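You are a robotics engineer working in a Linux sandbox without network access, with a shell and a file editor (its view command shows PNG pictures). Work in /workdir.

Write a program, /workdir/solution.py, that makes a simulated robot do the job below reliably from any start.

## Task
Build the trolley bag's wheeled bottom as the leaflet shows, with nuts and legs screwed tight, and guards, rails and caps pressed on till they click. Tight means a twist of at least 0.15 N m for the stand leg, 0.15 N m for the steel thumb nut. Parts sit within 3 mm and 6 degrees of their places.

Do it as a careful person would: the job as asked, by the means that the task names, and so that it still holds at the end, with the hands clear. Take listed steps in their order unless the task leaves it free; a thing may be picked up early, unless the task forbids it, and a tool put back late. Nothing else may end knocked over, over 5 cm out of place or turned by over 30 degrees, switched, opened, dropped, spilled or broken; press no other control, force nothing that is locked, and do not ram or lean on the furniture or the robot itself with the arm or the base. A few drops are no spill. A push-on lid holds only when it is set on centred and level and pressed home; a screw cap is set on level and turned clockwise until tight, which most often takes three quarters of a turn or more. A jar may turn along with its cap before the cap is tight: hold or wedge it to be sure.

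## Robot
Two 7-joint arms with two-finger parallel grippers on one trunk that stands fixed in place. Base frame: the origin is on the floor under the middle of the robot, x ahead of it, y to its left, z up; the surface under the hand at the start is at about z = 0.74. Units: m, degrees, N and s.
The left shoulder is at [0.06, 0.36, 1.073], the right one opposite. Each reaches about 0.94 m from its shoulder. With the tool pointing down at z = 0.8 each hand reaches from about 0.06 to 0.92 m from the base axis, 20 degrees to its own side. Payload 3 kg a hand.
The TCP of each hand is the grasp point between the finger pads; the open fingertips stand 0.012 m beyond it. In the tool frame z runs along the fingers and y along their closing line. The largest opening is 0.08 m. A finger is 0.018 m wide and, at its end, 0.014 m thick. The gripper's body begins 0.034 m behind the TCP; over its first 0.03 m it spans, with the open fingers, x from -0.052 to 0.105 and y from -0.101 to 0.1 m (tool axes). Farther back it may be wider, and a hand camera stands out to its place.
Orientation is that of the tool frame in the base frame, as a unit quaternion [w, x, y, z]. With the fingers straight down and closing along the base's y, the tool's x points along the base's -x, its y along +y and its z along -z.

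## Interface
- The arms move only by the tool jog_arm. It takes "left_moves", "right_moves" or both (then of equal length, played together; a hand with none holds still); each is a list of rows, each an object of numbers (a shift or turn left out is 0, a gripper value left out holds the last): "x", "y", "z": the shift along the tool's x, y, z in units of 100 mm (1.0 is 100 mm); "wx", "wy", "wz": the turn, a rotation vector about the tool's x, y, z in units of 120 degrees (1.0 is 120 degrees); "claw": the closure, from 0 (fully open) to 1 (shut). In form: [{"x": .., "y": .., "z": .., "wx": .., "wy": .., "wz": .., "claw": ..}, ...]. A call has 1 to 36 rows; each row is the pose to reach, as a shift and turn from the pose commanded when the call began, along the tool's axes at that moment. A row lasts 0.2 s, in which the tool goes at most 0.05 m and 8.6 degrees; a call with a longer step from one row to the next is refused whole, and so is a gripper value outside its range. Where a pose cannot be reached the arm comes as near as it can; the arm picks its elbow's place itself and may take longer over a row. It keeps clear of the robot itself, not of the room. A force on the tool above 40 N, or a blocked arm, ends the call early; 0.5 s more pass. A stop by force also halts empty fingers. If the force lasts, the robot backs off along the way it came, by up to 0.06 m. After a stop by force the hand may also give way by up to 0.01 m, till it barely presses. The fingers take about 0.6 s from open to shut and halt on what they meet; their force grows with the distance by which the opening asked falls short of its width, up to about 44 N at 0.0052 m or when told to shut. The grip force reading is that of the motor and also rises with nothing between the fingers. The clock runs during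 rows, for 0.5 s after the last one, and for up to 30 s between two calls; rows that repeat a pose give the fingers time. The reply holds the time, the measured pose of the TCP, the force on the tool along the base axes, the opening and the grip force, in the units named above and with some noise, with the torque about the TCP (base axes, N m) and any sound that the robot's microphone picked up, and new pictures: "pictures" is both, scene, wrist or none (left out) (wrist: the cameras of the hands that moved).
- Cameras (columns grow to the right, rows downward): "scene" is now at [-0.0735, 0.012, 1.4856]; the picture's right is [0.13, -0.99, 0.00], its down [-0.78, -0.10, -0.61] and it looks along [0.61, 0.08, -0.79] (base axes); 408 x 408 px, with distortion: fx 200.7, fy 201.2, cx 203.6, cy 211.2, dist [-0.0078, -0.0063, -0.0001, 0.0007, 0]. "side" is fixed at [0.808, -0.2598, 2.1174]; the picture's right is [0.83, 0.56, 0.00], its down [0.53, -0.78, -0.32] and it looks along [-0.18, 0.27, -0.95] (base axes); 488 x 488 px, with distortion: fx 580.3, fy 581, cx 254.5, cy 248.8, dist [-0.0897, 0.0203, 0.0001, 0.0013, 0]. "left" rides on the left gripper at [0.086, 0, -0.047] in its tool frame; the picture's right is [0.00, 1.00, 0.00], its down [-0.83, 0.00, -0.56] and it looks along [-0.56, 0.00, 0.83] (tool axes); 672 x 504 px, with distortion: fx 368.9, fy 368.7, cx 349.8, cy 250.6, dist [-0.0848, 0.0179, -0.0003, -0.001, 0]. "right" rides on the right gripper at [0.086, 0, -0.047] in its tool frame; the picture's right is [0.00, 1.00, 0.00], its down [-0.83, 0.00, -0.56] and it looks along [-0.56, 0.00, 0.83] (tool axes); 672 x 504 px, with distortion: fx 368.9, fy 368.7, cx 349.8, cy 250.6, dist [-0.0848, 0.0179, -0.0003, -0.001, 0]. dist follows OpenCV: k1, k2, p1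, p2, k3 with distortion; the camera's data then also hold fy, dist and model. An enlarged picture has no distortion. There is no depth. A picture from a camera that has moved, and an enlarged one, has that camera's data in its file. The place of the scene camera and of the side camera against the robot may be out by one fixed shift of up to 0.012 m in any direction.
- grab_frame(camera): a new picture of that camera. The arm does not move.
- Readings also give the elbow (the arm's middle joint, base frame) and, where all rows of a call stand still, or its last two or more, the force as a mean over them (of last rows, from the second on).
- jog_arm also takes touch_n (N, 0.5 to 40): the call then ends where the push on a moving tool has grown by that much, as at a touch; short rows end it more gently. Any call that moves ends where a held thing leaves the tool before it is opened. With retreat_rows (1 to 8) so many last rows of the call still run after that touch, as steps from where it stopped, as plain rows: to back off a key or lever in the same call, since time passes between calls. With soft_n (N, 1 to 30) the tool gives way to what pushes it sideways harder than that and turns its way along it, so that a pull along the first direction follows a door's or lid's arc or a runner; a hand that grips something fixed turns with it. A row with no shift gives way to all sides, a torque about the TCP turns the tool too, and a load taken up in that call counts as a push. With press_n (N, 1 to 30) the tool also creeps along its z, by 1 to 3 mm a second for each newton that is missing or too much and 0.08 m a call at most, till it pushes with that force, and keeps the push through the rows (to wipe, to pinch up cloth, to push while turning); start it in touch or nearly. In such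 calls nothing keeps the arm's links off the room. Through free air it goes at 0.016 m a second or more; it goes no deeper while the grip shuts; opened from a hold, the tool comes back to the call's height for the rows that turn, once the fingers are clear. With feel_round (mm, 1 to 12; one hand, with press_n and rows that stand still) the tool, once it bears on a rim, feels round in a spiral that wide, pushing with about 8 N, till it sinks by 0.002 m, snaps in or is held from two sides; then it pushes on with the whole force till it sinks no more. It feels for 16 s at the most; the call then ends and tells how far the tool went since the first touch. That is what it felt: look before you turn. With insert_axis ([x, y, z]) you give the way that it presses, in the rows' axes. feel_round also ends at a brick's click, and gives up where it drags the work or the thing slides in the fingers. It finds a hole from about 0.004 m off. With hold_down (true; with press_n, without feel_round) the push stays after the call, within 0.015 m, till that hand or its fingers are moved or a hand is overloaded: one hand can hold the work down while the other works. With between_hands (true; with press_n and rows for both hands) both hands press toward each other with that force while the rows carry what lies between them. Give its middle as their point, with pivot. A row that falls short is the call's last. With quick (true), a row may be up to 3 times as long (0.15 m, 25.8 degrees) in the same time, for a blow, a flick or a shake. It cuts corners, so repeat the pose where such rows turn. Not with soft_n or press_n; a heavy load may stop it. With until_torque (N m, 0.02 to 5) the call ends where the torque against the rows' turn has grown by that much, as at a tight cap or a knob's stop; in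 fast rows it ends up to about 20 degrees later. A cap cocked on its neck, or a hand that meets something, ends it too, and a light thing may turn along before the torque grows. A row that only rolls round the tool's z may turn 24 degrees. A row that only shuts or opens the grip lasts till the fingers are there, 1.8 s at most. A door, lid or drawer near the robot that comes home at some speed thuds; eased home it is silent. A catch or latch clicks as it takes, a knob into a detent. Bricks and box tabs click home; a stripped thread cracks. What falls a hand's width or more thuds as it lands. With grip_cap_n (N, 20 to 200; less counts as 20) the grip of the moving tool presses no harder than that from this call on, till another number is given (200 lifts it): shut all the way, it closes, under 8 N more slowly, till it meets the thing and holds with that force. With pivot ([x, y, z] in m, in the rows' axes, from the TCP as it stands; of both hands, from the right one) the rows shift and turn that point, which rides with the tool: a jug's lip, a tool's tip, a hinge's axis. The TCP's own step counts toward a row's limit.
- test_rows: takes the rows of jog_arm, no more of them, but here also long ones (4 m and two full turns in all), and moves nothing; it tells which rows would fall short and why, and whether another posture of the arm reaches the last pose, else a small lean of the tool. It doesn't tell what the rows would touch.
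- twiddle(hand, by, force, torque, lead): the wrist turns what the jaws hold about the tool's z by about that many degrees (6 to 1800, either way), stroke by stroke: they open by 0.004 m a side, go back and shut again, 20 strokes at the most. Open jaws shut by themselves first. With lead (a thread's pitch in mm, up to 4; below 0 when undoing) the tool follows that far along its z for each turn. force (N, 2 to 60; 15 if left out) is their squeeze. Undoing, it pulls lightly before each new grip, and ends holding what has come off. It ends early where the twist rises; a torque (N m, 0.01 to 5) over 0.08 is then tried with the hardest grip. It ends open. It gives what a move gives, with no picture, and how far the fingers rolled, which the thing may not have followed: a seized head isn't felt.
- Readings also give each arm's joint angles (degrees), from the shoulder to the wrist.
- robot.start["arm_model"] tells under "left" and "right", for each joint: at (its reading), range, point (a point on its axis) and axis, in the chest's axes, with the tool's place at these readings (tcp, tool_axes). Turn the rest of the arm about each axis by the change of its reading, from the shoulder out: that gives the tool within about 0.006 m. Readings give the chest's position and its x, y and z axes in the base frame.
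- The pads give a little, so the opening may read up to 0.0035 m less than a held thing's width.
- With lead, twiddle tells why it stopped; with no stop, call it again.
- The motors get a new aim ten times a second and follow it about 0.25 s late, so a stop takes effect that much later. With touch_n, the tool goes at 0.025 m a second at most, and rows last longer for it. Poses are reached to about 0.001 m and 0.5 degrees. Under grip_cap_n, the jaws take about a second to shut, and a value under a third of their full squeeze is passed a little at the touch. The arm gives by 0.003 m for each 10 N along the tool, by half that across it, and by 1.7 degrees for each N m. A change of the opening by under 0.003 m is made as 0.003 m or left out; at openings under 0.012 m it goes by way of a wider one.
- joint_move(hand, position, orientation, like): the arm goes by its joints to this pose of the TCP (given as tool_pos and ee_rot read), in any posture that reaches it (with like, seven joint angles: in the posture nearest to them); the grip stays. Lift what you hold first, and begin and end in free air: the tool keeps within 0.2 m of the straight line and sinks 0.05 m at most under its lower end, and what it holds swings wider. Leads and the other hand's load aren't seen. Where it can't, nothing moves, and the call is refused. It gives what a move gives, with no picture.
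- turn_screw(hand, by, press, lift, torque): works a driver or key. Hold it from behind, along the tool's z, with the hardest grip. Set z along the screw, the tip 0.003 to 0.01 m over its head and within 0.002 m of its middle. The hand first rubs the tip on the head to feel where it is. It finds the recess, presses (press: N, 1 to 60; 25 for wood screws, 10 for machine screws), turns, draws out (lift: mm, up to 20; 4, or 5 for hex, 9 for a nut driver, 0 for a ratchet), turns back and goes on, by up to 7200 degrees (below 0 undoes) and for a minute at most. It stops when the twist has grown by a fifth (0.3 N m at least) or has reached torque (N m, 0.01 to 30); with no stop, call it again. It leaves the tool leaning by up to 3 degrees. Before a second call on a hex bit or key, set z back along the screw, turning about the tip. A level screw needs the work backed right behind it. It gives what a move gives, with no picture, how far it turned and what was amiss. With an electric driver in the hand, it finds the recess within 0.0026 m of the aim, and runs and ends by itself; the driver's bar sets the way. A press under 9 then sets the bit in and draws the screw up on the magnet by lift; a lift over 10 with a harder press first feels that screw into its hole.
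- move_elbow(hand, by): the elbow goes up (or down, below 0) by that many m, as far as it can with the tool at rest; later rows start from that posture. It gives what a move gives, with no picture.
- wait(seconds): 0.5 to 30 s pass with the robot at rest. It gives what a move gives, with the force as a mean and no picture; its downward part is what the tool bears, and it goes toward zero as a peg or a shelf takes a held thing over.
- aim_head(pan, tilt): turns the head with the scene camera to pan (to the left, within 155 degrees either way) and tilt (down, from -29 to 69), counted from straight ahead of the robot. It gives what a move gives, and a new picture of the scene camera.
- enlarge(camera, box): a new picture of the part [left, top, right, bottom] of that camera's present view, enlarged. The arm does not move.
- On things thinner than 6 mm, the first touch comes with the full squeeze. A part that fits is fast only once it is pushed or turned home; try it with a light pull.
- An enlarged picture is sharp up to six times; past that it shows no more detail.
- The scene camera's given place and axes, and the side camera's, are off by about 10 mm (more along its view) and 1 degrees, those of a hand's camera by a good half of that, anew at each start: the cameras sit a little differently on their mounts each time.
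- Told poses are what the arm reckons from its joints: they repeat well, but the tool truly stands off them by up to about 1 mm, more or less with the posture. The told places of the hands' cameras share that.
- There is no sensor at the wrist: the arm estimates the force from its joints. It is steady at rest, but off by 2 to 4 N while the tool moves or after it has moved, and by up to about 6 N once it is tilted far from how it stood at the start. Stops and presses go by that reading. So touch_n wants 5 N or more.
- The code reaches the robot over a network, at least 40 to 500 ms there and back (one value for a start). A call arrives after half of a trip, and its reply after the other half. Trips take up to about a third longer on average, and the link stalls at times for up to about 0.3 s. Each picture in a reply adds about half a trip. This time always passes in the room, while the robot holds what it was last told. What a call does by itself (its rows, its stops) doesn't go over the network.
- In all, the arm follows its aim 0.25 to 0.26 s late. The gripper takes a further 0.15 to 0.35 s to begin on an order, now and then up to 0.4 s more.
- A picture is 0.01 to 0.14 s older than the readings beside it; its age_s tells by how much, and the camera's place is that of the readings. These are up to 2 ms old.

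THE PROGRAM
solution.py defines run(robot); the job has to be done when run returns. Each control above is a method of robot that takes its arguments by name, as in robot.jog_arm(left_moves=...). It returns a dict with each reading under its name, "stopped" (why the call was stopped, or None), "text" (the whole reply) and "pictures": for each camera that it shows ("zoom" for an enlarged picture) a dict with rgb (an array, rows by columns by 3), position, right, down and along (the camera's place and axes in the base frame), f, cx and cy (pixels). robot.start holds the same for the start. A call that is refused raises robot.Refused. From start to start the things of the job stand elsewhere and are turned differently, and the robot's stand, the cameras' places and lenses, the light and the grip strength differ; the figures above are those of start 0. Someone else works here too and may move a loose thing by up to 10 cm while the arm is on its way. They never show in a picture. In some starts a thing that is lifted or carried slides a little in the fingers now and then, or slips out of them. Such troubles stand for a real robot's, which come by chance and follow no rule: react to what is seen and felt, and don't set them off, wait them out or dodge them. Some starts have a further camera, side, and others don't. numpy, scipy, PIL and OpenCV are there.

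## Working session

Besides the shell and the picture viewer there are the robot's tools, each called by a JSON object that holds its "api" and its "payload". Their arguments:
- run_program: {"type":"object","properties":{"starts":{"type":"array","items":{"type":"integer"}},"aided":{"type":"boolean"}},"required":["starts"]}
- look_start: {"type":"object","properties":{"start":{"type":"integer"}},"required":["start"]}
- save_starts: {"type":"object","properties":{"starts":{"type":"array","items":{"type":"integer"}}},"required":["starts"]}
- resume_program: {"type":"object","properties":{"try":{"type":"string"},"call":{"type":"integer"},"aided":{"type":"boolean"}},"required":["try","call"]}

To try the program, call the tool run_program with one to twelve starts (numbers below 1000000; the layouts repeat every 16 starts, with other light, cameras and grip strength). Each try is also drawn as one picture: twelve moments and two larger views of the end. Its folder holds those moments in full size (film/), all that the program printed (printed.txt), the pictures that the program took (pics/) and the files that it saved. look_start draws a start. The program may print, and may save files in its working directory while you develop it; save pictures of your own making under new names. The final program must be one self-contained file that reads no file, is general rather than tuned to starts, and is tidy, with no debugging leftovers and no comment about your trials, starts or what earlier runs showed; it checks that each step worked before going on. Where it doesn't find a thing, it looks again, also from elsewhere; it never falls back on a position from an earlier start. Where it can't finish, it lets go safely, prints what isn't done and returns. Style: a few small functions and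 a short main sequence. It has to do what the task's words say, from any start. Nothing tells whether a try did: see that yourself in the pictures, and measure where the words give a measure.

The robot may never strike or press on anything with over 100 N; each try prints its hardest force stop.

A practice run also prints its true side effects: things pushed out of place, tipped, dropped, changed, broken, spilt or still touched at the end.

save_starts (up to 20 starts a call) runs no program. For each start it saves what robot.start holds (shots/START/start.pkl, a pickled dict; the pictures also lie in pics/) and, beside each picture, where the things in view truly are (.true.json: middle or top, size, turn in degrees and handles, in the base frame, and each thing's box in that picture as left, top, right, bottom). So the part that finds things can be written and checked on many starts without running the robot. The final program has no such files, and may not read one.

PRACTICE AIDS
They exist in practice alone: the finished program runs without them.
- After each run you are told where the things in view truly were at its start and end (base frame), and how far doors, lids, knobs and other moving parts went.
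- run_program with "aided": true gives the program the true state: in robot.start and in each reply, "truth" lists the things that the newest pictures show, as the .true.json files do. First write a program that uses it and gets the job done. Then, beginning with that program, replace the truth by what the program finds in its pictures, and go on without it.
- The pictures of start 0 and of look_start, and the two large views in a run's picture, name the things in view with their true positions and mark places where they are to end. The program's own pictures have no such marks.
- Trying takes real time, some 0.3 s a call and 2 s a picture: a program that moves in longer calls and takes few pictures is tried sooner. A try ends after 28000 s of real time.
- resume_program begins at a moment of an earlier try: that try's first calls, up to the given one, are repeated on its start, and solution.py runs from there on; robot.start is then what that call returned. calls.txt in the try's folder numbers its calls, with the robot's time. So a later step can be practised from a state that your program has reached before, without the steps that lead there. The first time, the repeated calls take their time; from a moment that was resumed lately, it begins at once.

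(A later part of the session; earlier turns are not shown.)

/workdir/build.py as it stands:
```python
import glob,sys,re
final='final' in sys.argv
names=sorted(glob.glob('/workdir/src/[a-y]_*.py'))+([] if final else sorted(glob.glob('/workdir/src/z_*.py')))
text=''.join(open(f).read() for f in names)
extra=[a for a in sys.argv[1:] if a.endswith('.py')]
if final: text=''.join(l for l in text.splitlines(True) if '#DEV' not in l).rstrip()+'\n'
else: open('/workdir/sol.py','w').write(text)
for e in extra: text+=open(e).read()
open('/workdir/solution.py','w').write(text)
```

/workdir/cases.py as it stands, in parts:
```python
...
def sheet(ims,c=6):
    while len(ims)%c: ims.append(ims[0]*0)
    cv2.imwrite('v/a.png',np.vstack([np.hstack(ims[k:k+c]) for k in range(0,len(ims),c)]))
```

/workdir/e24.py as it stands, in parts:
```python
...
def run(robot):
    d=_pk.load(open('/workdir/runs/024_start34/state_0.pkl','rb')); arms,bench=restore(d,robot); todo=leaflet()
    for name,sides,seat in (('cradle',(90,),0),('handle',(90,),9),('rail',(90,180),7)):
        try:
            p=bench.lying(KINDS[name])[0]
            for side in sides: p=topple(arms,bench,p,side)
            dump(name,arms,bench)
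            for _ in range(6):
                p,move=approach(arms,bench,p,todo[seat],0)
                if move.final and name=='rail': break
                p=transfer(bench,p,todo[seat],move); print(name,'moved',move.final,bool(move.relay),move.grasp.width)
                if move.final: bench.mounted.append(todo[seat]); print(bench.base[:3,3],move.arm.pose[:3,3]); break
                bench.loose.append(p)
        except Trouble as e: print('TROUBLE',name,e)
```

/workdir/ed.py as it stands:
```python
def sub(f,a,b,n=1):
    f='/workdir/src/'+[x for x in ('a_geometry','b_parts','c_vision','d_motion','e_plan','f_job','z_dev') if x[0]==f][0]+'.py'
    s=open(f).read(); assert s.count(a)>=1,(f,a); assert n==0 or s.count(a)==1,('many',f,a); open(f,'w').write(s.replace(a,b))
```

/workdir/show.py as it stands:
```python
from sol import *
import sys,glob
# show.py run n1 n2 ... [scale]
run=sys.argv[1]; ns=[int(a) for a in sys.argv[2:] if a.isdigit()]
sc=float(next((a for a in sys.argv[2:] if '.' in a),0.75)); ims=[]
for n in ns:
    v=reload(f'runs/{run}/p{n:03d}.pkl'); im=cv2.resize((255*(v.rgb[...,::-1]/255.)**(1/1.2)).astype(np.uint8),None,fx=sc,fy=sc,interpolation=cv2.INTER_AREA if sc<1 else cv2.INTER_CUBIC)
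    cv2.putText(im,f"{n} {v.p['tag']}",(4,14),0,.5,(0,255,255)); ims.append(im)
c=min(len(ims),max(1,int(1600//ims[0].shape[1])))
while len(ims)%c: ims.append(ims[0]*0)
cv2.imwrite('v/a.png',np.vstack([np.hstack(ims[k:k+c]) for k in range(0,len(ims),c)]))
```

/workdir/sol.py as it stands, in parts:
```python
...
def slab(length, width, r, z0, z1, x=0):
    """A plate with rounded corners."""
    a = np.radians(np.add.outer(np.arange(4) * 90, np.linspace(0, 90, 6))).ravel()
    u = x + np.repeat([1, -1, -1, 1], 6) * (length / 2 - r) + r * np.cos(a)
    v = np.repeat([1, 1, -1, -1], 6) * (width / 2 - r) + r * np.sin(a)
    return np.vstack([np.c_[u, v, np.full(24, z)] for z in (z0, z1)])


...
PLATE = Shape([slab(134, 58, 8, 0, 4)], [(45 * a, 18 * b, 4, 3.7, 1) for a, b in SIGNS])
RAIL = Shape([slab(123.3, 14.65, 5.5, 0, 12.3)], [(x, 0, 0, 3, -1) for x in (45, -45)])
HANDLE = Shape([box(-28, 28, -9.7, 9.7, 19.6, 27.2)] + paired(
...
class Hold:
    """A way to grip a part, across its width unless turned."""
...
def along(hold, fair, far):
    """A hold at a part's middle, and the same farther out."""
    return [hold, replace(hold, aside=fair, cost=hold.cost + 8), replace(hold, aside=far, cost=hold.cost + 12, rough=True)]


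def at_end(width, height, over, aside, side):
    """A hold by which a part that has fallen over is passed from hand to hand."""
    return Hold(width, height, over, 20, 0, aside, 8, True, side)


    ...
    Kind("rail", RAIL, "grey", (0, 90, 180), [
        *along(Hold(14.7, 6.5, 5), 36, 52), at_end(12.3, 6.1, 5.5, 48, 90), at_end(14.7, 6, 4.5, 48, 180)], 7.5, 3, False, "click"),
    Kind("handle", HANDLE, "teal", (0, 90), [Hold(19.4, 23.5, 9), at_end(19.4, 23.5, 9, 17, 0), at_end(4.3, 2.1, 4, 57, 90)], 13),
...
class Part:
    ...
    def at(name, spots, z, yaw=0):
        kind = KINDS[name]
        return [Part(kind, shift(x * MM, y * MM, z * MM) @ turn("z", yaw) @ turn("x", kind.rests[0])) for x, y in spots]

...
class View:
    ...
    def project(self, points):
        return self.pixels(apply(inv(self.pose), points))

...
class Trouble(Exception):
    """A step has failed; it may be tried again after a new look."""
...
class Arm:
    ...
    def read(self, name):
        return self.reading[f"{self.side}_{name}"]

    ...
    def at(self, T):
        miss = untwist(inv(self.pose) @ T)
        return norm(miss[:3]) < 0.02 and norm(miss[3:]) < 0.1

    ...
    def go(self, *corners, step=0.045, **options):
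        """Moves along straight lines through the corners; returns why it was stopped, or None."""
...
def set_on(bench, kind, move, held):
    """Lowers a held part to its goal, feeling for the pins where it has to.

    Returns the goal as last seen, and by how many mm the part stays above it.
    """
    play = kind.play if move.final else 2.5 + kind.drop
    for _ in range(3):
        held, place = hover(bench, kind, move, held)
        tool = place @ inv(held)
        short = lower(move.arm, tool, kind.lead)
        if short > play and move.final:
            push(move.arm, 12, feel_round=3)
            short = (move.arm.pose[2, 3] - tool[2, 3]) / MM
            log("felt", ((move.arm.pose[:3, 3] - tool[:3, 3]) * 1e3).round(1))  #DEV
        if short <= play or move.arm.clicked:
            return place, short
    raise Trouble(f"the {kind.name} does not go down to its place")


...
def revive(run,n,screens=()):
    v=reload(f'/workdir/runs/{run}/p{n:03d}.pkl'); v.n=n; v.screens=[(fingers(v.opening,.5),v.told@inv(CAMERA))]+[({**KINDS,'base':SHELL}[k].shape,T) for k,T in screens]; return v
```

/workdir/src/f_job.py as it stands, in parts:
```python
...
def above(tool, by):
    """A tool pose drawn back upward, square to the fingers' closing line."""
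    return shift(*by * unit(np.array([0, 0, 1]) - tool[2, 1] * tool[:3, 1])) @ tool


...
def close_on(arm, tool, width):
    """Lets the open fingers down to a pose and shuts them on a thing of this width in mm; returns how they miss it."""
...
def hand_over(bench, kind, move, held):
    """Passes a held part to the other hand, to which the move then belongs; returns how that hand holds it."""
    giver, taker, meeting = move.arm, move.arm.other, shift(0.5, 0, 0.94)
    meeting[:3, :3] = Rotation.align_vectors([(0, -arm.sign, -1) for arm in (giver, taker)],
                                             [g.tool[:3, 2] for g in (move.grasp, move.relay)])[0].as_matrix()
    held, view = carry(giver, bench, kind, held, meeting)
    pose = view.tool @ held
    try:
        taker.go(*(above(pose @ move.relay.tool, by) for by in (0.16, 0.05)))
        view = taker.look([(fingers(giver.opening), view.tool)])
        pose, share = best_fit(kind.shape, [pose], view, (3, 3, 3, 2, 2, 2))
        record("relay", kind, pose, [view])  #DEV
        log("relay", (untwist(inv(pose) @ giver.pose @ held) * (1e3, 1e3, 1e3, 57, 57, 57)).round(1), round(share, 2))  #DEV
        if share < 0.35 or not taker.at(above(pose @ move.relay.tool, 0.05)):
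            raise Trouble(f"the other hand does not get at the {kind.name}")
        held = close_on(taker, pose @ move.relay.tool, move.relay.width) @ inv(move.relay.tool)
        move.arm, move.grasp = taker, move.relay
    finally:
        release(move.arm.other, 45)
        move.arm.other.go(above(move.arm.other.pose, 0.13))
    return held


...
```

```bash
cd /workdir && grep -vE "^   \." runs/028_start34/log.txt | grep -v picture | tail -42 | cut -c1-170; grep -n -B3 -A12 "relay" runs/028_start34/log.txt | tail -30 | cut -c1-220; grep -n "picture" runs/028_start34/log.txt | tail -8
```

```text
held handle [ 0.8 -0.1  0.5 -1.2  0.2  0.3] 0.77
relay [ 0.8 -0.2  1.  -1.2 -0.1  0.3] 0.68
taken 0.3 [ 0.5 -0.4 -0.2 -0.1 -0.   0. ]
held handle [-0.8 -0.   1.1 -0.2 -0.3 -0.2] 0.64
base [-0.7  0.4 -0.1  0.   0.1 -0.1] [   0.87 1862.03]
lowered [-0.   0.5  0.1]
STATE handle 387.6
measure handle [525.8  20.6 779. ] 95.4 0.57 [0.67, 0.57]
cost 46.9 direct inf start 8.4 finish 0.4 95
plan right False [45.  0.  5.] [-30.   0. -90.] [-6. 50.  0.] 0 8 0 True
measure handle [525.8  20.2 778.9] 95.5 0.62 [0.69, 0.62]
taken 0.4 [ 0.   0.2 -0.3  0.  -0.1 -0.1]
held handle [-0.8  0.   0.3 -0.4 -0.2 -0.1] 0.68
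relay [ 0.4 -0.8 -0.2 -0.1 -0.4 -0.3] 0.83
taken 0.0 [ 0.6 -0.2 -0.6 -0.2  0.   0. ]
held handle [-0.2 -0.1  0.6  0.3 -0.2 -0.1] 0.77
base [ 0.8 -0.7  0.   0.1 -0.   0.1] [   0.67 3275.57]
lowered [-0.   0.1  0. ]
measure handle [524.5  69.4 782.1] 0.0 0.75 [0.75, 0.75]
cost 0.4 direct 0.4 start 0.0 finish 0.4 0
plan left True [-30.  -0.   0.] [-90.  -0.   0.] [-58.   0.   0.] 0 0 0 False
measure handle [524.5  69.5 781.6] 0.0 0.73 [0.76, 0.74, 0.73]
taken -0.2 [-0.3 -0.  -0.2 -0.1 -0.2  0.2]
held handle [-0.2 -0.1  0.2 -0.3  0.1  0.2] 0.74
base [-0.5 -0.5 -0.2  0.   0.   0.1] [   0.8  1335.62]
lowered [ 0.1 -0.5 12.1]
felt [ 0.5  0.6 -0.8]
measure rail [ 575.8 -218.5  755.4] 0.0 0.74 [0.74, 0.93]
taken -0.2 [ 0.2 -0.1 -0.8 -0.1  0.1  0.1]
held rail [ 0.8 -0.  -0.7  0.4  1.   0. ] 0.62
relay [ 3.7  6.5  1.2 -0.1  0.5 -3.3] 0.67
taken 1.0 [ 0.1  0.5 -0.2  0.1  0.1  0.1]
held rail [ 3.4 -0.3 -0.9 -0.1 -1.7 -0. ] 0.84
base [ 0.8 -0.2  0.1  0.1  0.1  0.2] [   0.61 4444.62]
lowered [ 0.7 -0.2  5.3]
held rail [ 2.2 -0.1 -0.7  0.  -0.   0. ] 0.85
base [ 0.1  0.3 -0.1  0.1  0.1 -0. ] [   0.62 4393.99]
lowered [ 0.3 -0.1  5.4]
held rail [ 1.1  0.  -0.2 -0.   0.2  0. ] 0.89
base [ 0.1 -0.2  0.2  0.2  0.1  0. ] [   0.64 4240.82]
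lowered [ 0.6 -0.   5.9]
lowered [ 0.6 -0.   3.4]
192:relay [ 0.4 -0.8 -0.2 -0.1 -0.4 -0.3] 0.83
193-   . 452.0 l 1  [483.1  55.4 992.9] [-179.8    0.2   44.9] [0.7, -2.2, -1.3] -0.14 0.0268 J 113 -31 -83 145 28 19 -179 E 1.35
194-   . 453.1 l 1  [483.1  36.3 976.2] [-179.3    0.2   45.5] [1.5, -2.0, -1.3] -0.18 0.0268 J 122 -32 -89 144 29 15 -180 E 1.34
195-   . 454.3 l 1  [483.1  34.4 976.2] [-179.3    0.2   45.5] [0.9, -1.3, -0.9] -0.27 0.0268 J 122 -32 -89 144 29 15 -180 E 1.34
196-   . 455.3 l 1  [483.1  35.6 976.2] [-179.3    0.2   45.5] [0.7, -2.0, -1.1] -0.26 0.0268 J 122 -32 -89 144 29 15 -180 E 1.34
197-   . 457.7 l 7 {'touch_n': 9} [482.   17.8 958.8] [-179.4    0.1   45. ] [1.0, -1.9, -2.6] -0.2 0.0268 J 130 -34 -95 143 29 12 -180 E 1.33
198-   . 458.9 l 1  [482.   17.9 958.8] [-179.4    0.1   45. ] [1.2, -1.6, -2.4] -0.21 0.0194 J 130 -34 -95 143 29 12 -180 E 1.33
199-taken 0.0 [ 0.6 -0.2 -0.6 -0.2  0.   0. ]
200-   . 460.9 r 1  [556.6  -3.9 947. ] [180.2   0.3 -45.2] [-0.4, 1.8, -2.2] 0.16 0.0524 J -47 70 78 125 -53 27 -126 E 1.17
201-   . 462.1 r 1  [556.6 -28.6 971.5] [180.2   0.3 -45.3] [-0.5, 1.3, -1.1] 0.14 0.0524 J -52 69 82 127 -51 30 -127 E 1.17
202-   . 463.6 r 3  [ 557.1 -120.  1064.1] [180.1   0.4 -45.2] [-0.2, 0.4, -1.5] 0.09 0.0524 J -70 71 97 130 -42 46 -133 E 1.18
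203-   . 464.6 l 1  [482.3  32.5 972.6] [-179.4    0.1   45. ] [1.7, -3.3, -2.1] -0.25 0.0194 J 123 -32 -90 144 30 15 -181 E 1.34
204-   . 470.1 r 21  [ 429.6 -404.3 1023. ] [ 51.1   0.4 -16.3] [1.2, 0.6, 0.1] 0.08 0.0524 J -138 48 134 159 -54 58 -17 E 1.33
--
270-   . 585.9 l 21  [ 424.8  256.6 1041.4] [-115.8    0.5   30.1] [-0.3, 1.7, 0.1] -0.27 0.0262 J 11 -41 7 171 23 22 -117 E 1.36
271-   . 589.6 l 14  [451.4  34.2 984.3] [-180.9    0.2   44.4] [0.4, -0.5, -1.5] -0.19 0.0262 J 78 -6 -44 143 69 34 -204 E 1.39
272-   picture 37 hover rail
273:relay [ 3.7  6.5  1.2 -0.1  0.5 -3.3] 0.67
274-   . 591.5 l 1  [450.6  33.9 985.1] [-180.8    0.7   44.3] [0.9, -0.1, -2.8] -0.27 0.0192 J 78 -6 -43 144 69 34 -205 E 1.39
275-   . 594.2 l 1  [454.3  19.5 968.2] [-178.1    2.4   44.9] [1.3, -0.1, -1.3] -0.29 0.0192 J 124 -36 -88 149 18 5 -170 E 1.33
276-   . 596.5 l 7 {'touch_n': 9} [453.6   2.8 950.5] [-178.1    2.6   44.9] [0.2, -0.8, -0.8] -0.19 0.0192 J 132 -37 -95 148 18 2 -171 E 1.32
277-   . 597.9 l 1  [453.6   2.7 950.7] [-178.1    2.6   44.9] [0.0, -0.8, -0.9] -0.19 0.0133 J 132 -37 -95 148 18 2 -171 E 1.32
278-taken 1.0 [ 0.1  0.5 -0.2  0.1  0.1  0.1]
279-   . 599.4 r 1  [534.4 -10.2 949.7] [180.1  -0.1 -44.9] [-0.2, 1.0, -1.0] 0.2 0.0515 J -48 61 77 131 -43 21 -131 E 1.21
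280-   . 600.4 r 1  [534.6 -35.1 974. ] [180.1   0.  -44.9] [-0.1, 2.3, -0.9] 0.21 0.0515 J -55 61 82 133 -41 25 -132 E 1.21
281-   . 601.9 r 3  [ 534.3 -127.2 1066.2] [180.   -0.1 -44.9] [0.2, 1.2, -1.2] 0.09 0.0515 J -74 65 99 135 -35 42 -136 E 1.22
282-   . 603.0 l 1  [453.6  17.  964.7] [-178.1    2.6   44.6] [0.1, -2.2, -1.6] -0.08 0.0133 J 125 -36 -90 149 18 4 -170 E 1.33
283-   . 608.3 r 21  [ 423.9 -406.7 1022.3] [ 50.9  -0.4 -15.8] [1.3, 0.8, 0.9] 0.18 0.0515 J -138 50 133 160 -55 59 -16 E 1.32
284-   . 611.6 r 12  [ 360.2 -560.9 1000.3] [-19.7  -0.2  -0.1] [1.5, 1.0, 0.7] 0.16 0.0515 J -152 54 120 154 -49 69 24 E 1.29
285-   . 616.8 r 0 {'joint_move': 1} [ 361.3 -560.3 1000. ] [-20.1   0.1  -0. ] [0.8, 1.8, 0.7] 0.21 0.0515 J -39 -28 6 158 4 50 -16 E 1.39
242:   picture 33 hover handle
256:   picture 34 inspect rail
258:   picture 35 inspect rail
268:   picture 36 hover rail
272:   picture 37 hover rail
288:   picture 38 hover rail
297:   picture 39 hover rail
305:   picture 40 hover rail
```

```bash
cd /workdir && python3 - <<'E'
from ed import sub
s=open('src/f_job.py').read()
a=s.index('    pose = view.tool @ held\n    try:\n        taker.go'); b=s.index('        move.arm, move.grasp = taker')
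s=s[:a]+'''    tool = view.tool @ held @ move.relay.tool
    try:
        if taker.go(above(tool, 0.16), above(tool, 0.06)) or not taker.at(above(tool, 0.06)):
            raise Trouble(f"the other hand does not get at the {kind.name}")
        held = close_on(taker, tool, move.relay.width) @ inv(move.relay.tool)
'''+s[b:]
open('src/f_job.py','w').write(s)
s=open('e24.py').read()
s=s.replace("(('cradle',(90,),0),('handle',(90,),9),('rail',(90,180),7))","(('rail',(90,180),7),('handle',(90,),9),('cradle',(90,180),0))")
open('e24.py','w').write(s)
E
python3 build.py e24.py
```

```text
(no output)
```

{"api": "resume_program", "payload": {"try": "024_start34", "call": 33, "aided": true}}

```text
start 34: the program ran to its end; ended at 902 s after 347 calls; force stops 0; side effects: none; picture: runs/029_start34/film.png
truly, at the start (base frame, m): wheel cradle middle [0.615, 0.408, 0.772], turned -90.0 degrees; trolley wheel middle [0.64, 0.232, 0.776], turned 8.0 degrees; red leg collar middle [0.421, 0.472, 0.744], turned -130.0 degrees; wheel cradle middle [0.615, 0.32, 0.772], turned -90.0 degrees; trolley wheel middle [0.55, 0.232, 0.776], turned 8.0 degrees; red leg collar middle [0.398, 0.373, 0.752], turned -150.0 degrees; kick plate middle [0.645, -0.235, 0.758], turned -90.0 degrees; teal grab handle middle [0.469, -0.235, 0.762], turned -90.0 degrees; steel thumb nut middle [0.377, -0.411, 0.746], turned 2.0 degrees; steel thumb nut middle [0.381, -0.275, 0.754], turned 153.0 degrees; steel thumb nut middle [0.508, -0.333, 0.754], turned 143.0 degrees; steel thumb nut middle [0.535, -0.414, 0.746], turned 50.0 degrees; red wheel guard middle [0.482, 0.408, 0.752], turned -90.0 degrees; red wheel guard middle [0.491, 0.324, 0.752], turned 115.0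 degrees; stand leg middle [0.489, 0.218, 0.762], turned -42.0 degrees; stand leg middle [0.377, 0.268, 0.762], turned -136.0 degrees
truly, at the end (base frame, m): wheel cradle middle [0.565, 0.128, 0.792], turned -90.0 degrees; trolley wheel middle [0.64, 0.232, 0.776], turned 14.0 degrees; red leg collar middle [0.421, 0.472, 0.744], turned -130.0 degrees; wheel cradle middle [0.615, 0.32, 0.772], turned -90.0 degrees; trolley wheel middle [0.55, 0.232, 0.776], turned 14.0 degrees; red leg collar middle [0.398, 0.373, 0.752], turned -150.0 degrees; kick plate middle [0.645, -0.235, 0.758], turned -90.0 degrees; teal grab handle middle [0.47, 0.021, 0.782], turned -90.0 degrees; steel thumb nut middle [0.377, -0.411, 0.746], turned 2.0 degrees; steel thumb nut middle [0.381, -0.275, 0.754], turned 153.0 degrees; steel thumb nut middle [0.508, -0.333, 0.754], turned 143.0 degrees; steel thumb nut middle [0.535, -0.414, 0.746], turned 50.0 degrees; red wheel guard middle [0.482, 0.408, 0.752], turned -90.0 degrees; red wheel guard middle [0.491, 0.324, 0.752], turned 115.0 degrees; stand leg middle [0.487, 0.216, 0.761], turned -123.0 degrees; stand leg middle [0.378, 0.267, 0.762], turned -66.0 degrees
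topple rail 90 36.8
TROUBLE rail the rail does not go down to its place
topple handle 90 36.3
  -> handle [-1. -1. -1.] tilt 96 yaw -135 0.66 pic 11
handle moved False True 19.4
handle moved True False 19.4
[0.53023344 0.01949769 0.7677    ] [0.47281284 0.02086078 0.83291626]
topple cradle 90 36.0
  -> cradle [ 1. -1. -2.] tilt 95 yaw -121 0.59 pic 27
topple cradle 180 36.6
  -> cradle [-0.  0. -0.] tilt 180 yaw 90 0.66 pic 33
cradle moved False True 5
cradle moved False False 5
cradle moved False False 46.5
cradle moved True False 45
[0.52974127 0.01990268 0.7677    ] [0.56678614 0.12723459 0.83161026]
```

```bash
cd /workdir && head -60 runs/029_start34/log.txt | cut -c1-150 | tail -48; python3 show.py 029_start34 3 4 5 6 0.7
```

```text
   . 100.2 r 7 {'touch_n': 9} [ 585.  -254.   762.2] [105.    0.3   0. ] [-0.1, 0.9, 0.2] 0.25 0.0216 J -6 33 15 127 -22 22 -78 E 1.3
   . 101.7 r 1  [ 585.1 -254.1  762.3] [105.    0.2   0.1] [0.3, 0.7, 1.0] 0.29 0.0144 J -6 33 15 127 -22 22 -78 E 1.3
taken -0.3 [-0.6 -0.4 -0.6  0.  -0.3 -0.3]
   . 102.7 r 1  [ 585.5 -254.3  782.3] [105.    0.3   0. ] [0.0, -0.6, 0.6] 0.13 0.0144 J -7 30 16 128 -20 24 -79 E 1.31
   . 107.5 r 18  [536.6  -9.2 950.1] [179.7   0.1 -45. ] [0.1, 1.3, -1.1] -0.02 0.0144 J -44 46 75 133 -8 14 -155 E 1.27
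   picture 3 hover rail
held rail [ 0.6 -0.1 -0.1  0.3  0.7 -0.1] 0.69
   . 113.5 l 21  [ 424.4  257.6 1040.1] [-116.1    0.8   30.1] [0.1, 1.4, -1.1] -0.14 0.08 J 34 -44 -27 171 -29 22 -83 E 1.35
   . 117.2 l 14  [453.1  42.9 991.7] [-180.8    0.1   44.9] [2.3, -1.0, -2.0] -0.19 0.08 J 114 -47 -88 150 -20 15 -143 E 1.29
   . 119.3 l 1  [453.2  43.1 991.9] [-180.7    0.2   44.8] [2.2, -1.2, -2.3] -0.19 0.0194 J 114 -47 -88 150 -20 15 -143 E 1.29
   . 120.4 l 1  [453.4  18.1 966.8] [-180.7    0.2   44.9] [0.4, -0.4, -2.8] -0.18 0.0194 J 123 -46 -95 148 -20 10 -143 E 1.29
   . 121.5 l 1  [452.1  17.9 966.7] [-180.7    0.2   44.8] [0.8, -0.2, -3.0] -0.21 0.0194 J 123 -45 -95 148 -20 10 -143 E 1.29
   . 123.9 l 7 {'touch_n': 9} [452.4   0.3 948.9] [-180.3    0.7   44.8] [0.3, -0.7, -1.4] -0.19 0.0194 J 130 -44 -100 147 -20 5 -142 E 1.29
   . 125.4 l 1  [452.3   0.5 948.8] [-180.3    0.7   44.8] [0.3, -0.3, -1.5] -0.19 0.0135 J 130 -44 -100 147 -20 5 -142 E 1.29
taken 1.2 [-0.1 -0.1 -0.7  0.  -0.5 -0. ]
   . 126.9 r 1  [536.3  -9.7 949.9] [179.7   0.1 -44.9] [-1.2, 1.6, -1.0] 0.05 0.0525 J -44 46 75 133 -8 14 -155 E 1.28
   . 128.1 r 1  [536.  -33.6 974.7] [179.6   0.2 -44.9] [-0.9, 0.8, -1.4] -0.06 0.0525 J -52 45 80 135 -8 18 -155 E 1.28
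   . 129.6 r 3  [ 537.  -126.2 1066.1] [179.6   0.2 -44.8] [-1.7, 1.3, -0.9] 0.07 0.0525 J -78 47 100 137 -7 35 -156 E 1.3
   . 130.6 l 1  [452.3  14.7 963.2] [-180.3    0.7   44.8] [1.7, -1.9, -3.6] -0.23 0.0135 J 125 -45 -96 148 -20 8 -142 E 1.29
   . 135.9 r 21  [ 423.4 -407.  1022.9] [ 50.9   0.  -15.5] [0.0, 0.6, 0.0] 0.11 0.0525 J -143 46 138 161 -50 55 -20 E 1.33
   . 139.0 r 11  [ 361.1 -559.2  998.8] [-19.8  -0.4   0.3] [1.0, 0.4, 0.1] 0.34 0.0525 J -153 53 120 155 -48 68 24 E 1.29
   . 144.2 r 0 {'joint_move': 1} [ 360.8 -560.5  999.6] [-20.1   0.1  -0.1] [0.2, 0.9, 0.2] 0.21 0.0525 J -39 -28 6 158 4 50 -16 E 1.39
   . 150.9 l 21  [544.  -54.4 869.9] [-63.    0.6   6. ] [-2.0, 0.7, -1.5] -0.18 0.0134 J 161 -72 -101 104 -81 78 20 E 1.15
   . 153.1 l 6  [557.  -64.1 810.9] [-45.2   0.8  -0.2] [-0.3, 0.9, -1.2] -0.17 0.0134 J 164 -80 -104 97 -81 76 33 E 1.11
   picture 4 hover rail
held rail [ 3.3 -0.2 -2.8 -0.   1.8 -0.3] 0.55
base [ 0.1  0.2  0.1 -0.  -0.   0.2] [   0.87 1176.24]
   . 154.9 l 1  [560.4 -65.3 788.2] [-45.2  -1.4  -0.2] [-0.2, 2.1, 0.4] -0.1 0.0134 J 164 -82 -106 97 -84 72 34 E 1.1
   . 157.6 l 10 {'touch_n': 7} [560.5 -65.8 781.1] [-45.2  -0.7  -0.1] [1.6, 0.5, 3.4] -0.07 0.0134 J 164 -84 -105 96 -86 74 34 E 1.08 stopped in row 
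lowered [ 0.1 -0.   3. ]
   . 158.7 l 1  [561.2 -64.9 800.5] [-45.1  -1.5  -0. ] [0.6, -0.1, -1.7] -0.14 0.0134 J 163 -82 -104 98 -85 74 34 E 1.09
   . 160.4 l 3  [560.2 -65.9 807.7] [-45.   -1.3  -0.1] [-0.3, -0.3, 0.7] -0.06 0.0134 J 163 -82 -104 98 -84 74 34 E 1.1
   picture 5 hover rail
held rail [ 1.6 -0.1 -0.6  0.1  0.4  0.3] 0.41
base [-0.  -0.2  0.2 -0.  -0.  -0. ] [   0.86 1148.31]
   . 162.2 l 1  [560.6 -66.5 788.1] [-45.2  -1.6   0.3] [0.0, 0.5, 0.7] -0.08 0.0134 J 164 -83 -105 97 -86 73 34 E 1.09
   . 164.8 l 10 {'touch_n': 7} [560.3 -67.1 781.7] [-45.3  -1.   -0.1] [1.7, 0.2, 0.9] -0.18 0.0134 J 164 -83 -106 96 -85 73 34 E 1.09 stopped in row 
lowered [-0.9 -0.6  4.2]
   . 165.8 l 1  [560.5 -66.7 801.3] [-45.2  -1.6   0.3] [0.0, -0.5, -1.3] -0.17 0.0134 J 163 -82 -104 98 -84 74 34 E 1.1
   . 167.6 l 3  [560.6 -66.9 807.5] [-44.7  -1.5  -0. ] [0.4, 1.1, 1.8] -0.15 0.0134 J 163 -81 -104 98 -84 74 34 E 1.1
   picture 6 hover rail
held rail [ 0.6 -0.1 -0.5  0.1 -0.1  0.1] 0.55
base [ 0.  -0.1  0.3 -0.  -0.  -0. ] [   0.87 1099.95]
   . 169.4 l 1  [561.6 -66.5 787.1] [-44.7  -1.5  -0. ] [0.5, 1.2, -0.2] -0.02 0.0134 J 164 -83 -105 97 -86 73 34 E 1.09
   . 171.8 l 10 {'touch_n': 7} [561.4 -67.  781.3] [-45.2  -1.2  -0.1] [-0.2, 0.7, -1.9] -0.03 0.0134 J 164 -84 -106 96 -86 73 34 E 1.09 stopped in ro
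lowered [ 0.  -0.2  4.3]
   . 172.9 l 1  [561.  -66.2 800.9] [-45.2  -2.   -0. ] [0.0, 1.0, -1.2] -0.08 0.0134 J 163 -82 -104 98 -85 73 34 E 1.1
   . 174.6 l 3  [559.1 -64.  811.5] [-44.8  -0.    0.3] [0.8, 0.2, 1.2] -0.18 0.0134 J 163 -81 -104 97 -82 76 34 E 1.1
```

View /workdir/v/a.png

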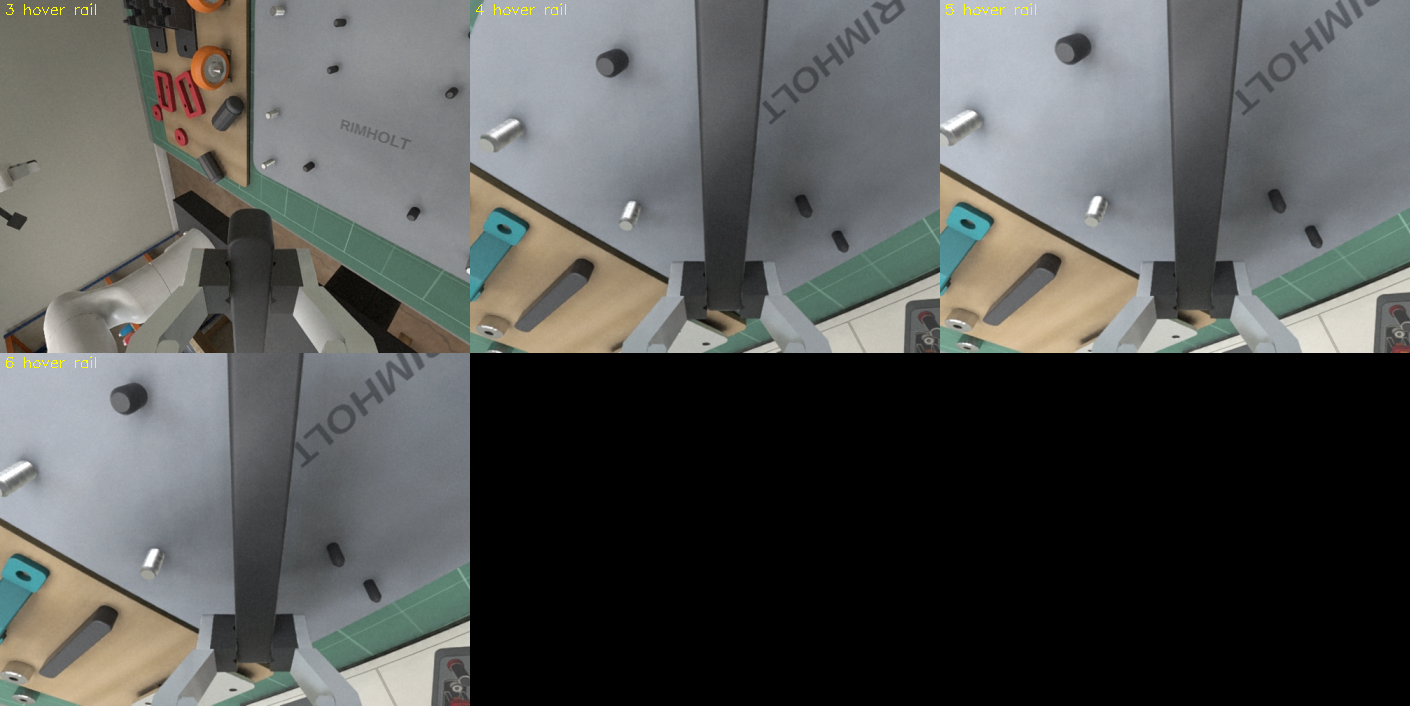

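```bash
cd /workdir && grep -h "^gap rail" runs/024_*/log.txt | awk '{print}' | cut -c1-70 | head -24; grep -h "^measure rail" runs/024_*/log.txt | head -20 | cut -c1-60; grep -h -A14 "^held rail" runs/024_start3[2-5]/log.txt | grep -E "^(lowered|pressed)" | head -16
```

```text
gap rail [-0.1  0.5  1.2] [0.  0.5 0.1] [  0.88 632.64]
gap rail [-0.  -0.1  2.2] [0.1 0.1 0.2] [  0.89 726.32]
gap rail [-0.4 -0.3  1. ] [-0.1 -0.1 -0.1] [  0.85 733.72]
gap rail [-0.5  0.5  1.3] [-0.2 -0.5 -0.2] [  0.8 752.7]
gap rail [ 0.1 -0.5  1.6] [ 0.1 -0.1 -0.1] [  0.89 769.73]
gap rail [-0.3 -0.3  1.9] [ 0.  0. -0.] [  0.9  767.26]
gap rail [-0.2 -0.2  1.3] [-0.   0.1  0.1] [  0.83 668.34]
gap rail [-0.1 -0.1  1.5] [0.  0.2 0.2] [  0.86 671.84]
gap rail [-0.4  0.1  1.4] [-0.1 -0.3 -0.1] [  0.88 688.99]
gap rail [-0.1  0.   1.6] [ 0.1 -0.1 -0.1] [  0.91 744.24]
gap rail [-0.  -0.   1.1] [0.  0.4 0. ] [  0.89 668.56]
gap rail [-0.3 -0.   1.1] [-0.2  0.5  0. ] [  0.91 668.07]
gap rail [-0.1 -0.4  1.8] [-0.1  0.2 -0. ] [  0.92 810.97]
gap rail [-0.1 -0.5  0.5] [-0.1  0.4  0.3] [  0.14 637.08]
gap rail [0.2 0.  0.3] [ 0.1 -0.1 -0.2] [  0.06 619.  ]
gap rail [-0.2 -0.7  1.4] [ 0.   0.1 -0.5] [  0.86 778.  ]
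gap rail [-0.3  0.7  1.8] [-0.1 -0.2  0.3] [  0.88 691.5 ]
gap rail [-0.4 -0.3  1.3] [-0.   0.  -0.2] [  0.87 739.42]
gap rail [-0.3 -0.6  1.7] [-0.2  0.1 -0.2] [  0.87 771.04]
gap rail [-0.5 -0.5  1.8] [-0.1 -0.2 -0.2] [  0.9  789.83]
gap rail [-0.2 -0.4  1.7] [-0.1 -0.   0.2] [  0.92 761.65]
gap rail [-0.   0.3  1.8] [ 0.  -0.1  0.3] [  0.92 757.74]
gap rail [-0.2  0.5  1.4] [-0.  -0.3 -0. ] [  0.87 712.15]
gap rail [-0.5  0.7  1.6] [-0.2  0.2  0. ] [  0.92 785.53]
measure rail [ 576.7 -136.5  756. ] 0.0 1.0 [0.69, 0.91] [74
measure rail [ 577.5 -136.5  755.4] 0.0 1.5 [0.89, 0.74] [70
measure rail [ 618.5 -166.8  754.9] 0.0 1.3 [0.85, 0.95] [92
measure rail [ 618.4 -166.7  755. ] 0.0 1.0 [0.84, 0.95, 0.7
measure rail [ 628.2 -335.1  755. ] 0.0 1.1 [0.67, 0.87] [82
measure rail [ 628.4 -335.1  754.7] 0.0 0.3 [0.69, 0.89, 0.7
measure rail [ 676.3 -335.   755.1] 0.0 0.4 [0.71, 0.91] [82
measure rail [ 676.7 -335.   754.6] 0.0 0.4 [0.71, 0.89, 0.7
measure rail [ 576.  -218.5  755.4] 0.0 0.4 [0.78, 0.86] [84
measure rail [ 576.  -218.3  755.3] 0.0 0.2 [0.74, 0.86, 0.8
measure rail [ 529.  -235.2  755.7] 0.0 0.6 [0.8, 0.94] [900
measure rail [ 529.1 -235.4  755.6] 0.0 0.6 [0.8, 0.93, 0.85
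measure rail [ 628.4 -235.2  756.1] 0.0 0.6 [0.64, 0.88] [67
measure rail [ 628.4 -235.   756.2] 0.0 0.9 [0.64, 0.88, 0.6
measure rail [ 676.5 -235.2  756.3] 0.0 0.5 [0.73, 0.86] [68
measure rail [ 676.5 -235.1  756.3] 0.0 0.4 [0.71, 0.86, 0.7
measure rail [ 675.2 -333.6  754.9] 0.0 0.1 [0.74, 0.95] [87
measure rail [ 675.2 -333.6  754.8] 0.0 0.2 [0.74, 0.95, 0.8
measure rail [ 484.4 -256.4  755.7] 6.8 6.8 [0.74, 0.58] [25
measure rail [ 483.  -256.4  755.2] 0.0 4.7 [0.81, 0.6, 0.55
lowered [0.1 0.4 2.8]
pressed 15 False [662.8 109.9 788. ]
pressed 22 True [663.3 110.  787. ]
lowered [ 0.5 -0.3  2.1]
pressed 15 False [627.1 110.9 787.3]
pressed 22 True [626.9 110.9 786.7]
lowered [ 0.2 -0.3  2.2]
pressed 15 False [713.9 -84.1 787.7]
pressed 22 True [714.7 -83.9 786.7]
lowered [-0.1 -0.   3.2]
pressed 15 False [680.8 -78.2 786.8]
pressed 22 True [681.  -78.3 786. ]
lowered [ 0.  -0.8  2.7]
pressed 15 False [632.1  -6.2 786.8]
pressed 22 True [631.7  -6.6 785.7]
lowered [ 0.  -0.1  2.5]
```

```bash
cd /workdir && python3 - <<'E'
from ed import sub
sub('b','slab(123.3, 14.65, 5.5, 0, 12.3)','slab(123.3, 14.65, 5.5, 0, 13.7)')
sub('b','''        *along(Hold(14.7, 6.5, 5), 36, 52), at_end(12.3, 6.1, 5.5, 48, 90), at_end(14.7, 6, 4.5, 48, 180)], 7.5, 3, False, "click"),''','''        *along(Hold(14.7, 6.9, 5), 36, 52), at_end(13.8, 6.9, 5, 48, 90), at_end(14.7, 6.9, 5, 48, 180)],
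        7.5, 2.5, False, "click"),''')
sub('f','play = kind.play if move.final else 2.5 + kind.drop','play = kind.play if move.final else 5 + kind.drop')
s=open('e24.py').read()
s=s.replace("(('rail',(90,180),7),('handle',(90,),9),('cradle',(90,180),0))","(('rail',(90,180),7),)")
open('e24.py','w').write(s)
E
python3 build.py e24.py
```

```text
(no output)
```

{"api": "resume_program", "payload": {"try": "024_start34", "call": 33, "aided": true}}

```text
start 34: the program ran to its end; ended at 125 s after 12 calls; force stops 0; side effects: none; picture: runs/030_start34/film.png
truly, at the start (base frame, m): wheel cradle middle [0.615, 0.408, 0.772], turned -90.0 degrees; trolley wheel middle [0.64, 0.232, 0.776], turned 8.0 degrees; red leg collar middle [0.421, 0.472, 0.744], turned -130.0 degrees; wheel cradle middle [0.615, 0.32, 0.772], turned -90.0 degrees; trolley wheel middle [0.55, 0.232, 0.776], turned 8.0 degrees; red leg collar middle [0.398, 0.373, 0.752], turned -150.0 degrees; kick plate middle [0.645, -0.235, 0.758], turned -90.0 degrees; teal grab handle middle [0.469, -0.235, 0.762], turned -90.0 degrees; steel thumb nut middle [0.377, -0.411, 0.746], turned 2.0 degrees; steel thumb nut middle [0.381, -0.275, 0.754], turned 153.0 degrees; steel thumb nut middle [0.508, -0.333, 0.754], turned 143.0 degrees; steel thumb nut middle [0.535, -0.414, 0.746], turned 50.0 degrees; red wheel guard middle [0.482, 0.408, 0.752], turned -90.0 degrees; red wheel guard middle [0.491, 0.324, 0.752], turned 115.0 degrees; stand leg middle [0.489, 0.218, 0.762], turned -42.0 degrees; stand leg middle [0.377, 0.268, 0.762], turned -136.0 degrees
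truly, at the end (base frame, m): wheel cradle middle [0.615, 0.408, 0.772], turned -90.0 degrees; trolley wheel middle [0.64, 0.232, 0.776], turned 8.0 degrees; red leg collar middle [0.421, 0.472, 0.744], turned -130.0 degrees; wheel cradle middle [0.615, 0.32, 0.772], turned -90.0 degrees; trolley wheel middle [0.55, 0.232, 0.776], turned 8.0 degrees; red leg collar middle [0.398, 0.373, 0.752], turned -150.0 degrees; kick plate middle [0.645, -0.235, 0.758], turned -90.0 degrees; teal grab handle middle [0.469, -0.235, 0.762], turned -90.0 degrees; steel thumb nut middle [0.377, -0.411, 0.746], turned 2.0 degrees; steel thumb nut middle [0.381, -0.275, 0.754], turned 153.0 degrees; steel thumb nut middle [0.508, -0.333, 0.754], turned 143.0 degrees; steel thumb nut middle [0.535, -0.414, 0.746], turned 50.0 degrees; red wheel guard middle [0.482, 0.408, 0.752], turned -90.0 degrees; red wheel guard middle [0.491, 0.324, 0.752], turned 115.0 degrees; stand leg middle [0.489, 0.218, 0.762], turned -42.0 degrees; stand leg middle [0.377, 0.268, 0.762], turned -136.0 degrees
topple rail 90 inf
TROUBLE rail the right arm does not get to the place
```

```bash
cd /workdir && grep -vE "^   \." runs/030_start34/log.txt | grep -v picture | grep -v "^base" | cut -c1-120 | tail -40
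```

```text
searching 0.36
measure rail [ 576.1 -219.2  755.3] 94.7 0.51 [0.64, 0.51]
```

```bash
cd /workdir && cat > t60.py <<'E'
from cases import *
ims=[]
def cut(run,n,u,v,r=70):
    im=revive(run,n).rgb[...,::-1]; im=(255*(im/255.)**.55).astype(np.uint8); im=np.pad(im,((100,100),(100,100),(0,0)))
    ims.append(cv2.resize(im[v+100-r:v+100+r,u+100-r:u+100+r],(400,400),interpolation=cv2.INTER_CUBIC))
cut('029_start34',3,358,350); cut('029_start34',4,365,390)
for run,n in (('026_start34',16),('026_start34',17),('030_start34',1),('030_start34',2)):
    v=revive(run,n); P=np.array([0.576,-0.2185,0.755]) if run[:3]=='030' else np.array([0.545,-0.235,0.755])
    for d in ((0.014,-0.052,0),):
        uv=v.project((P+(d if run[:3]=='030' else (0,-0.055,0)))[None])[0].astype(int); cut(run,n,*uv,45)
sheet(ims,3)
E
python3 t60.py
```

```text
(no output)
```

View /workdir/v/a.png

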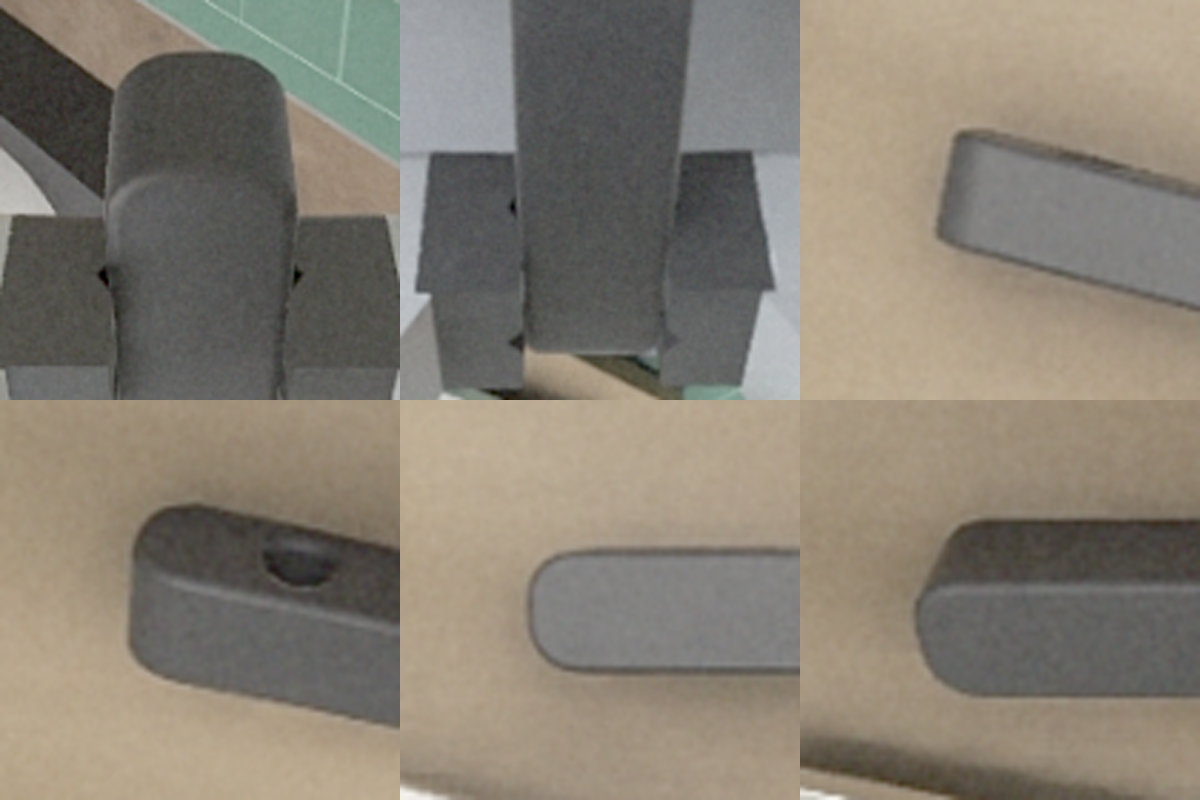

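```bash
cd /workdir && python3 - <<'E'
from ed import sub
sub('b','slab(123.3, 14.65, 5.5, 0, 13.7)','slab(123.3, 14.65, 5.5, 0.9, 13.2)')
sub('b','at_end(13.8, 6.9, 5, 48, 90)','at_end(14, 6.9, 5, 48, 90)')
sub('b','7.5, 2.5, False, "click"','7.5, 3, False, "click"')
E
python3 build.py e24.py
```

```text
(no output)
```

{"api": "resume_program", "payload": {"try": "024_start34", "call": 33}}

```text
start 34: the program ran to its end; ended at 248 s after 76 calls; force stops 0; side effects: none; picture: runs/031_start34/film.png
truly, at the start (base frame, m): wheel cradle middle [0.615, 0.408, 0.772], turned -90.0 degrees; trolley wheel middle [0.64, 0.232, 0.776], turned 8.0 degrees; red leg collar middle [0.421, 0.472, 0.744], turned -130.0 degrees; wheel cradle middle [0.615, 0.32, 0.772], turned -90.0 degrees; trolley wheel middle [0.55, 0.232, 0.776], turned 8.0 degrees; red leg collar middle [0.398, 0.373, 0.752], turned -150.0 degrees; kick plate middle [0.645, -0.235, 0.758], turned -90.0 degrees; teal grab handle middle [0.469, -0.235, 0.762], turned -90.0 degrees; steel thumb nut middle [0.377, -0.411, 0.746], turned 2.0 degrees; steel thumb nut middle [0.381, -0.275, 0.754], turned 153.0 degrees; steel thumb nut middle [0.508, -0.333, 0.754], turned 143.0 degrees; steel thumb nut middle [0.535, -0.414, 0.746], turned 50.0 degrees; red wheel guard middle [0.482, 0.408, 0.752], turned -90.0 degrees; red wheel guard middle [0.491, 0.324, 0.752], turned 115.0 degrees; stand leg middle [0.489, 0.218, 0.762], turned -42.0 degrees; stand leg middle [0.377, 0.268, 0.762], turned -136.0 degrees
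truly, at the end (base frame, m): wheel cradle middle [0.615, 0.408, 0.772], turned -90.0 degrees; trolley wheel middle [0.64, 0.232, 0.776], turned 8.0 degrees; red leg collar middle [0.421, 0.472, 0.744], turned -130.0 degrees; wheel cradle middle [0.615, 0.32, 0.772], turned -90.0 degrees; trolley wheel middle [0.55, 0.232, 0.776], turned 8.0 degrees; red leg collar middle [0.398, 0.373, 0.752], turned -150.0 degrees; kick plate middle [0.645, -0.235, 0.758], turned -90.0 degrees; teal grab handle middle [0.469, -0.235, 0.762], turned -90.0 degrees; steel thumb nut middle [0.377, -0.411, 0.746], turned 2.0 degrees; steel thumb nut middle [0.381, -0.275, 0.754], turned 153.0 degrees; steel thumb nut middle [0.508, -0.333, 0.754], turned 143.0 degrees; steel thumb nut middle [0.535, -0.414, 0.746], turned 50.0 degrees; red wheel guard middle [0.482, 0.408, 0.752], turned -90.0 degrees; red wheel guard middle [0.491, 0.324, 0.752], turned 115.0 degrees; stand leg middle [0.489, 0.218, 0.762], turned -42.0 degrees; stand leg middle [0.377, 0.268, 0.762], turned -136.0 degrees
topple rail 90 36.8
  -> rail [ 2. -1.  1.] tilt 96 yaw 135 0.62 pic 6
topple rail 180 37.8
TROUBLE rail the rail has slipped in the fingers
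```

```bash
cd /workdir && grep -vE "^   \." runs/031_start34/log.txt | grep -v picture | grep -v "^base" | cut -c1-120 | tail -44
```

```text
measure rail [ 575.6 -218.5  755.9] 0.0 0.75 [0.75, 0.91]
taken -0.2 [ 0.4 -0.2  0.   0.  -0.2  0.3]
held rail [ 0.4 -0.1 -0.4  0.3  1.2  0.6] 0.67
taken -0.5 [-0.1 -0.5 -0.3  0.   0.1 -0.1]
held rail [ 2.6 -0.4 -2.9  0.   1.3 -0.4] 0.52
lowered [-0.3 -1.2  5.2]
held rail [-0.8 -0.1 -0.6  0.   0.1  0.4] 0.59
lowered [0.4 0.3 4.7]
measure rail [526.3 -31.2 775.8] 82.5 0.74 [0.74, 0.83]
taken -0.7 [ 0.5  0.1 -0.4 -0.   0.   0.2]
held rail [ 4.7 -0.3 -3.2 -0.2  2.2 -0.5] 0.82
lowered [-0.6 -0.8  0.1]
```

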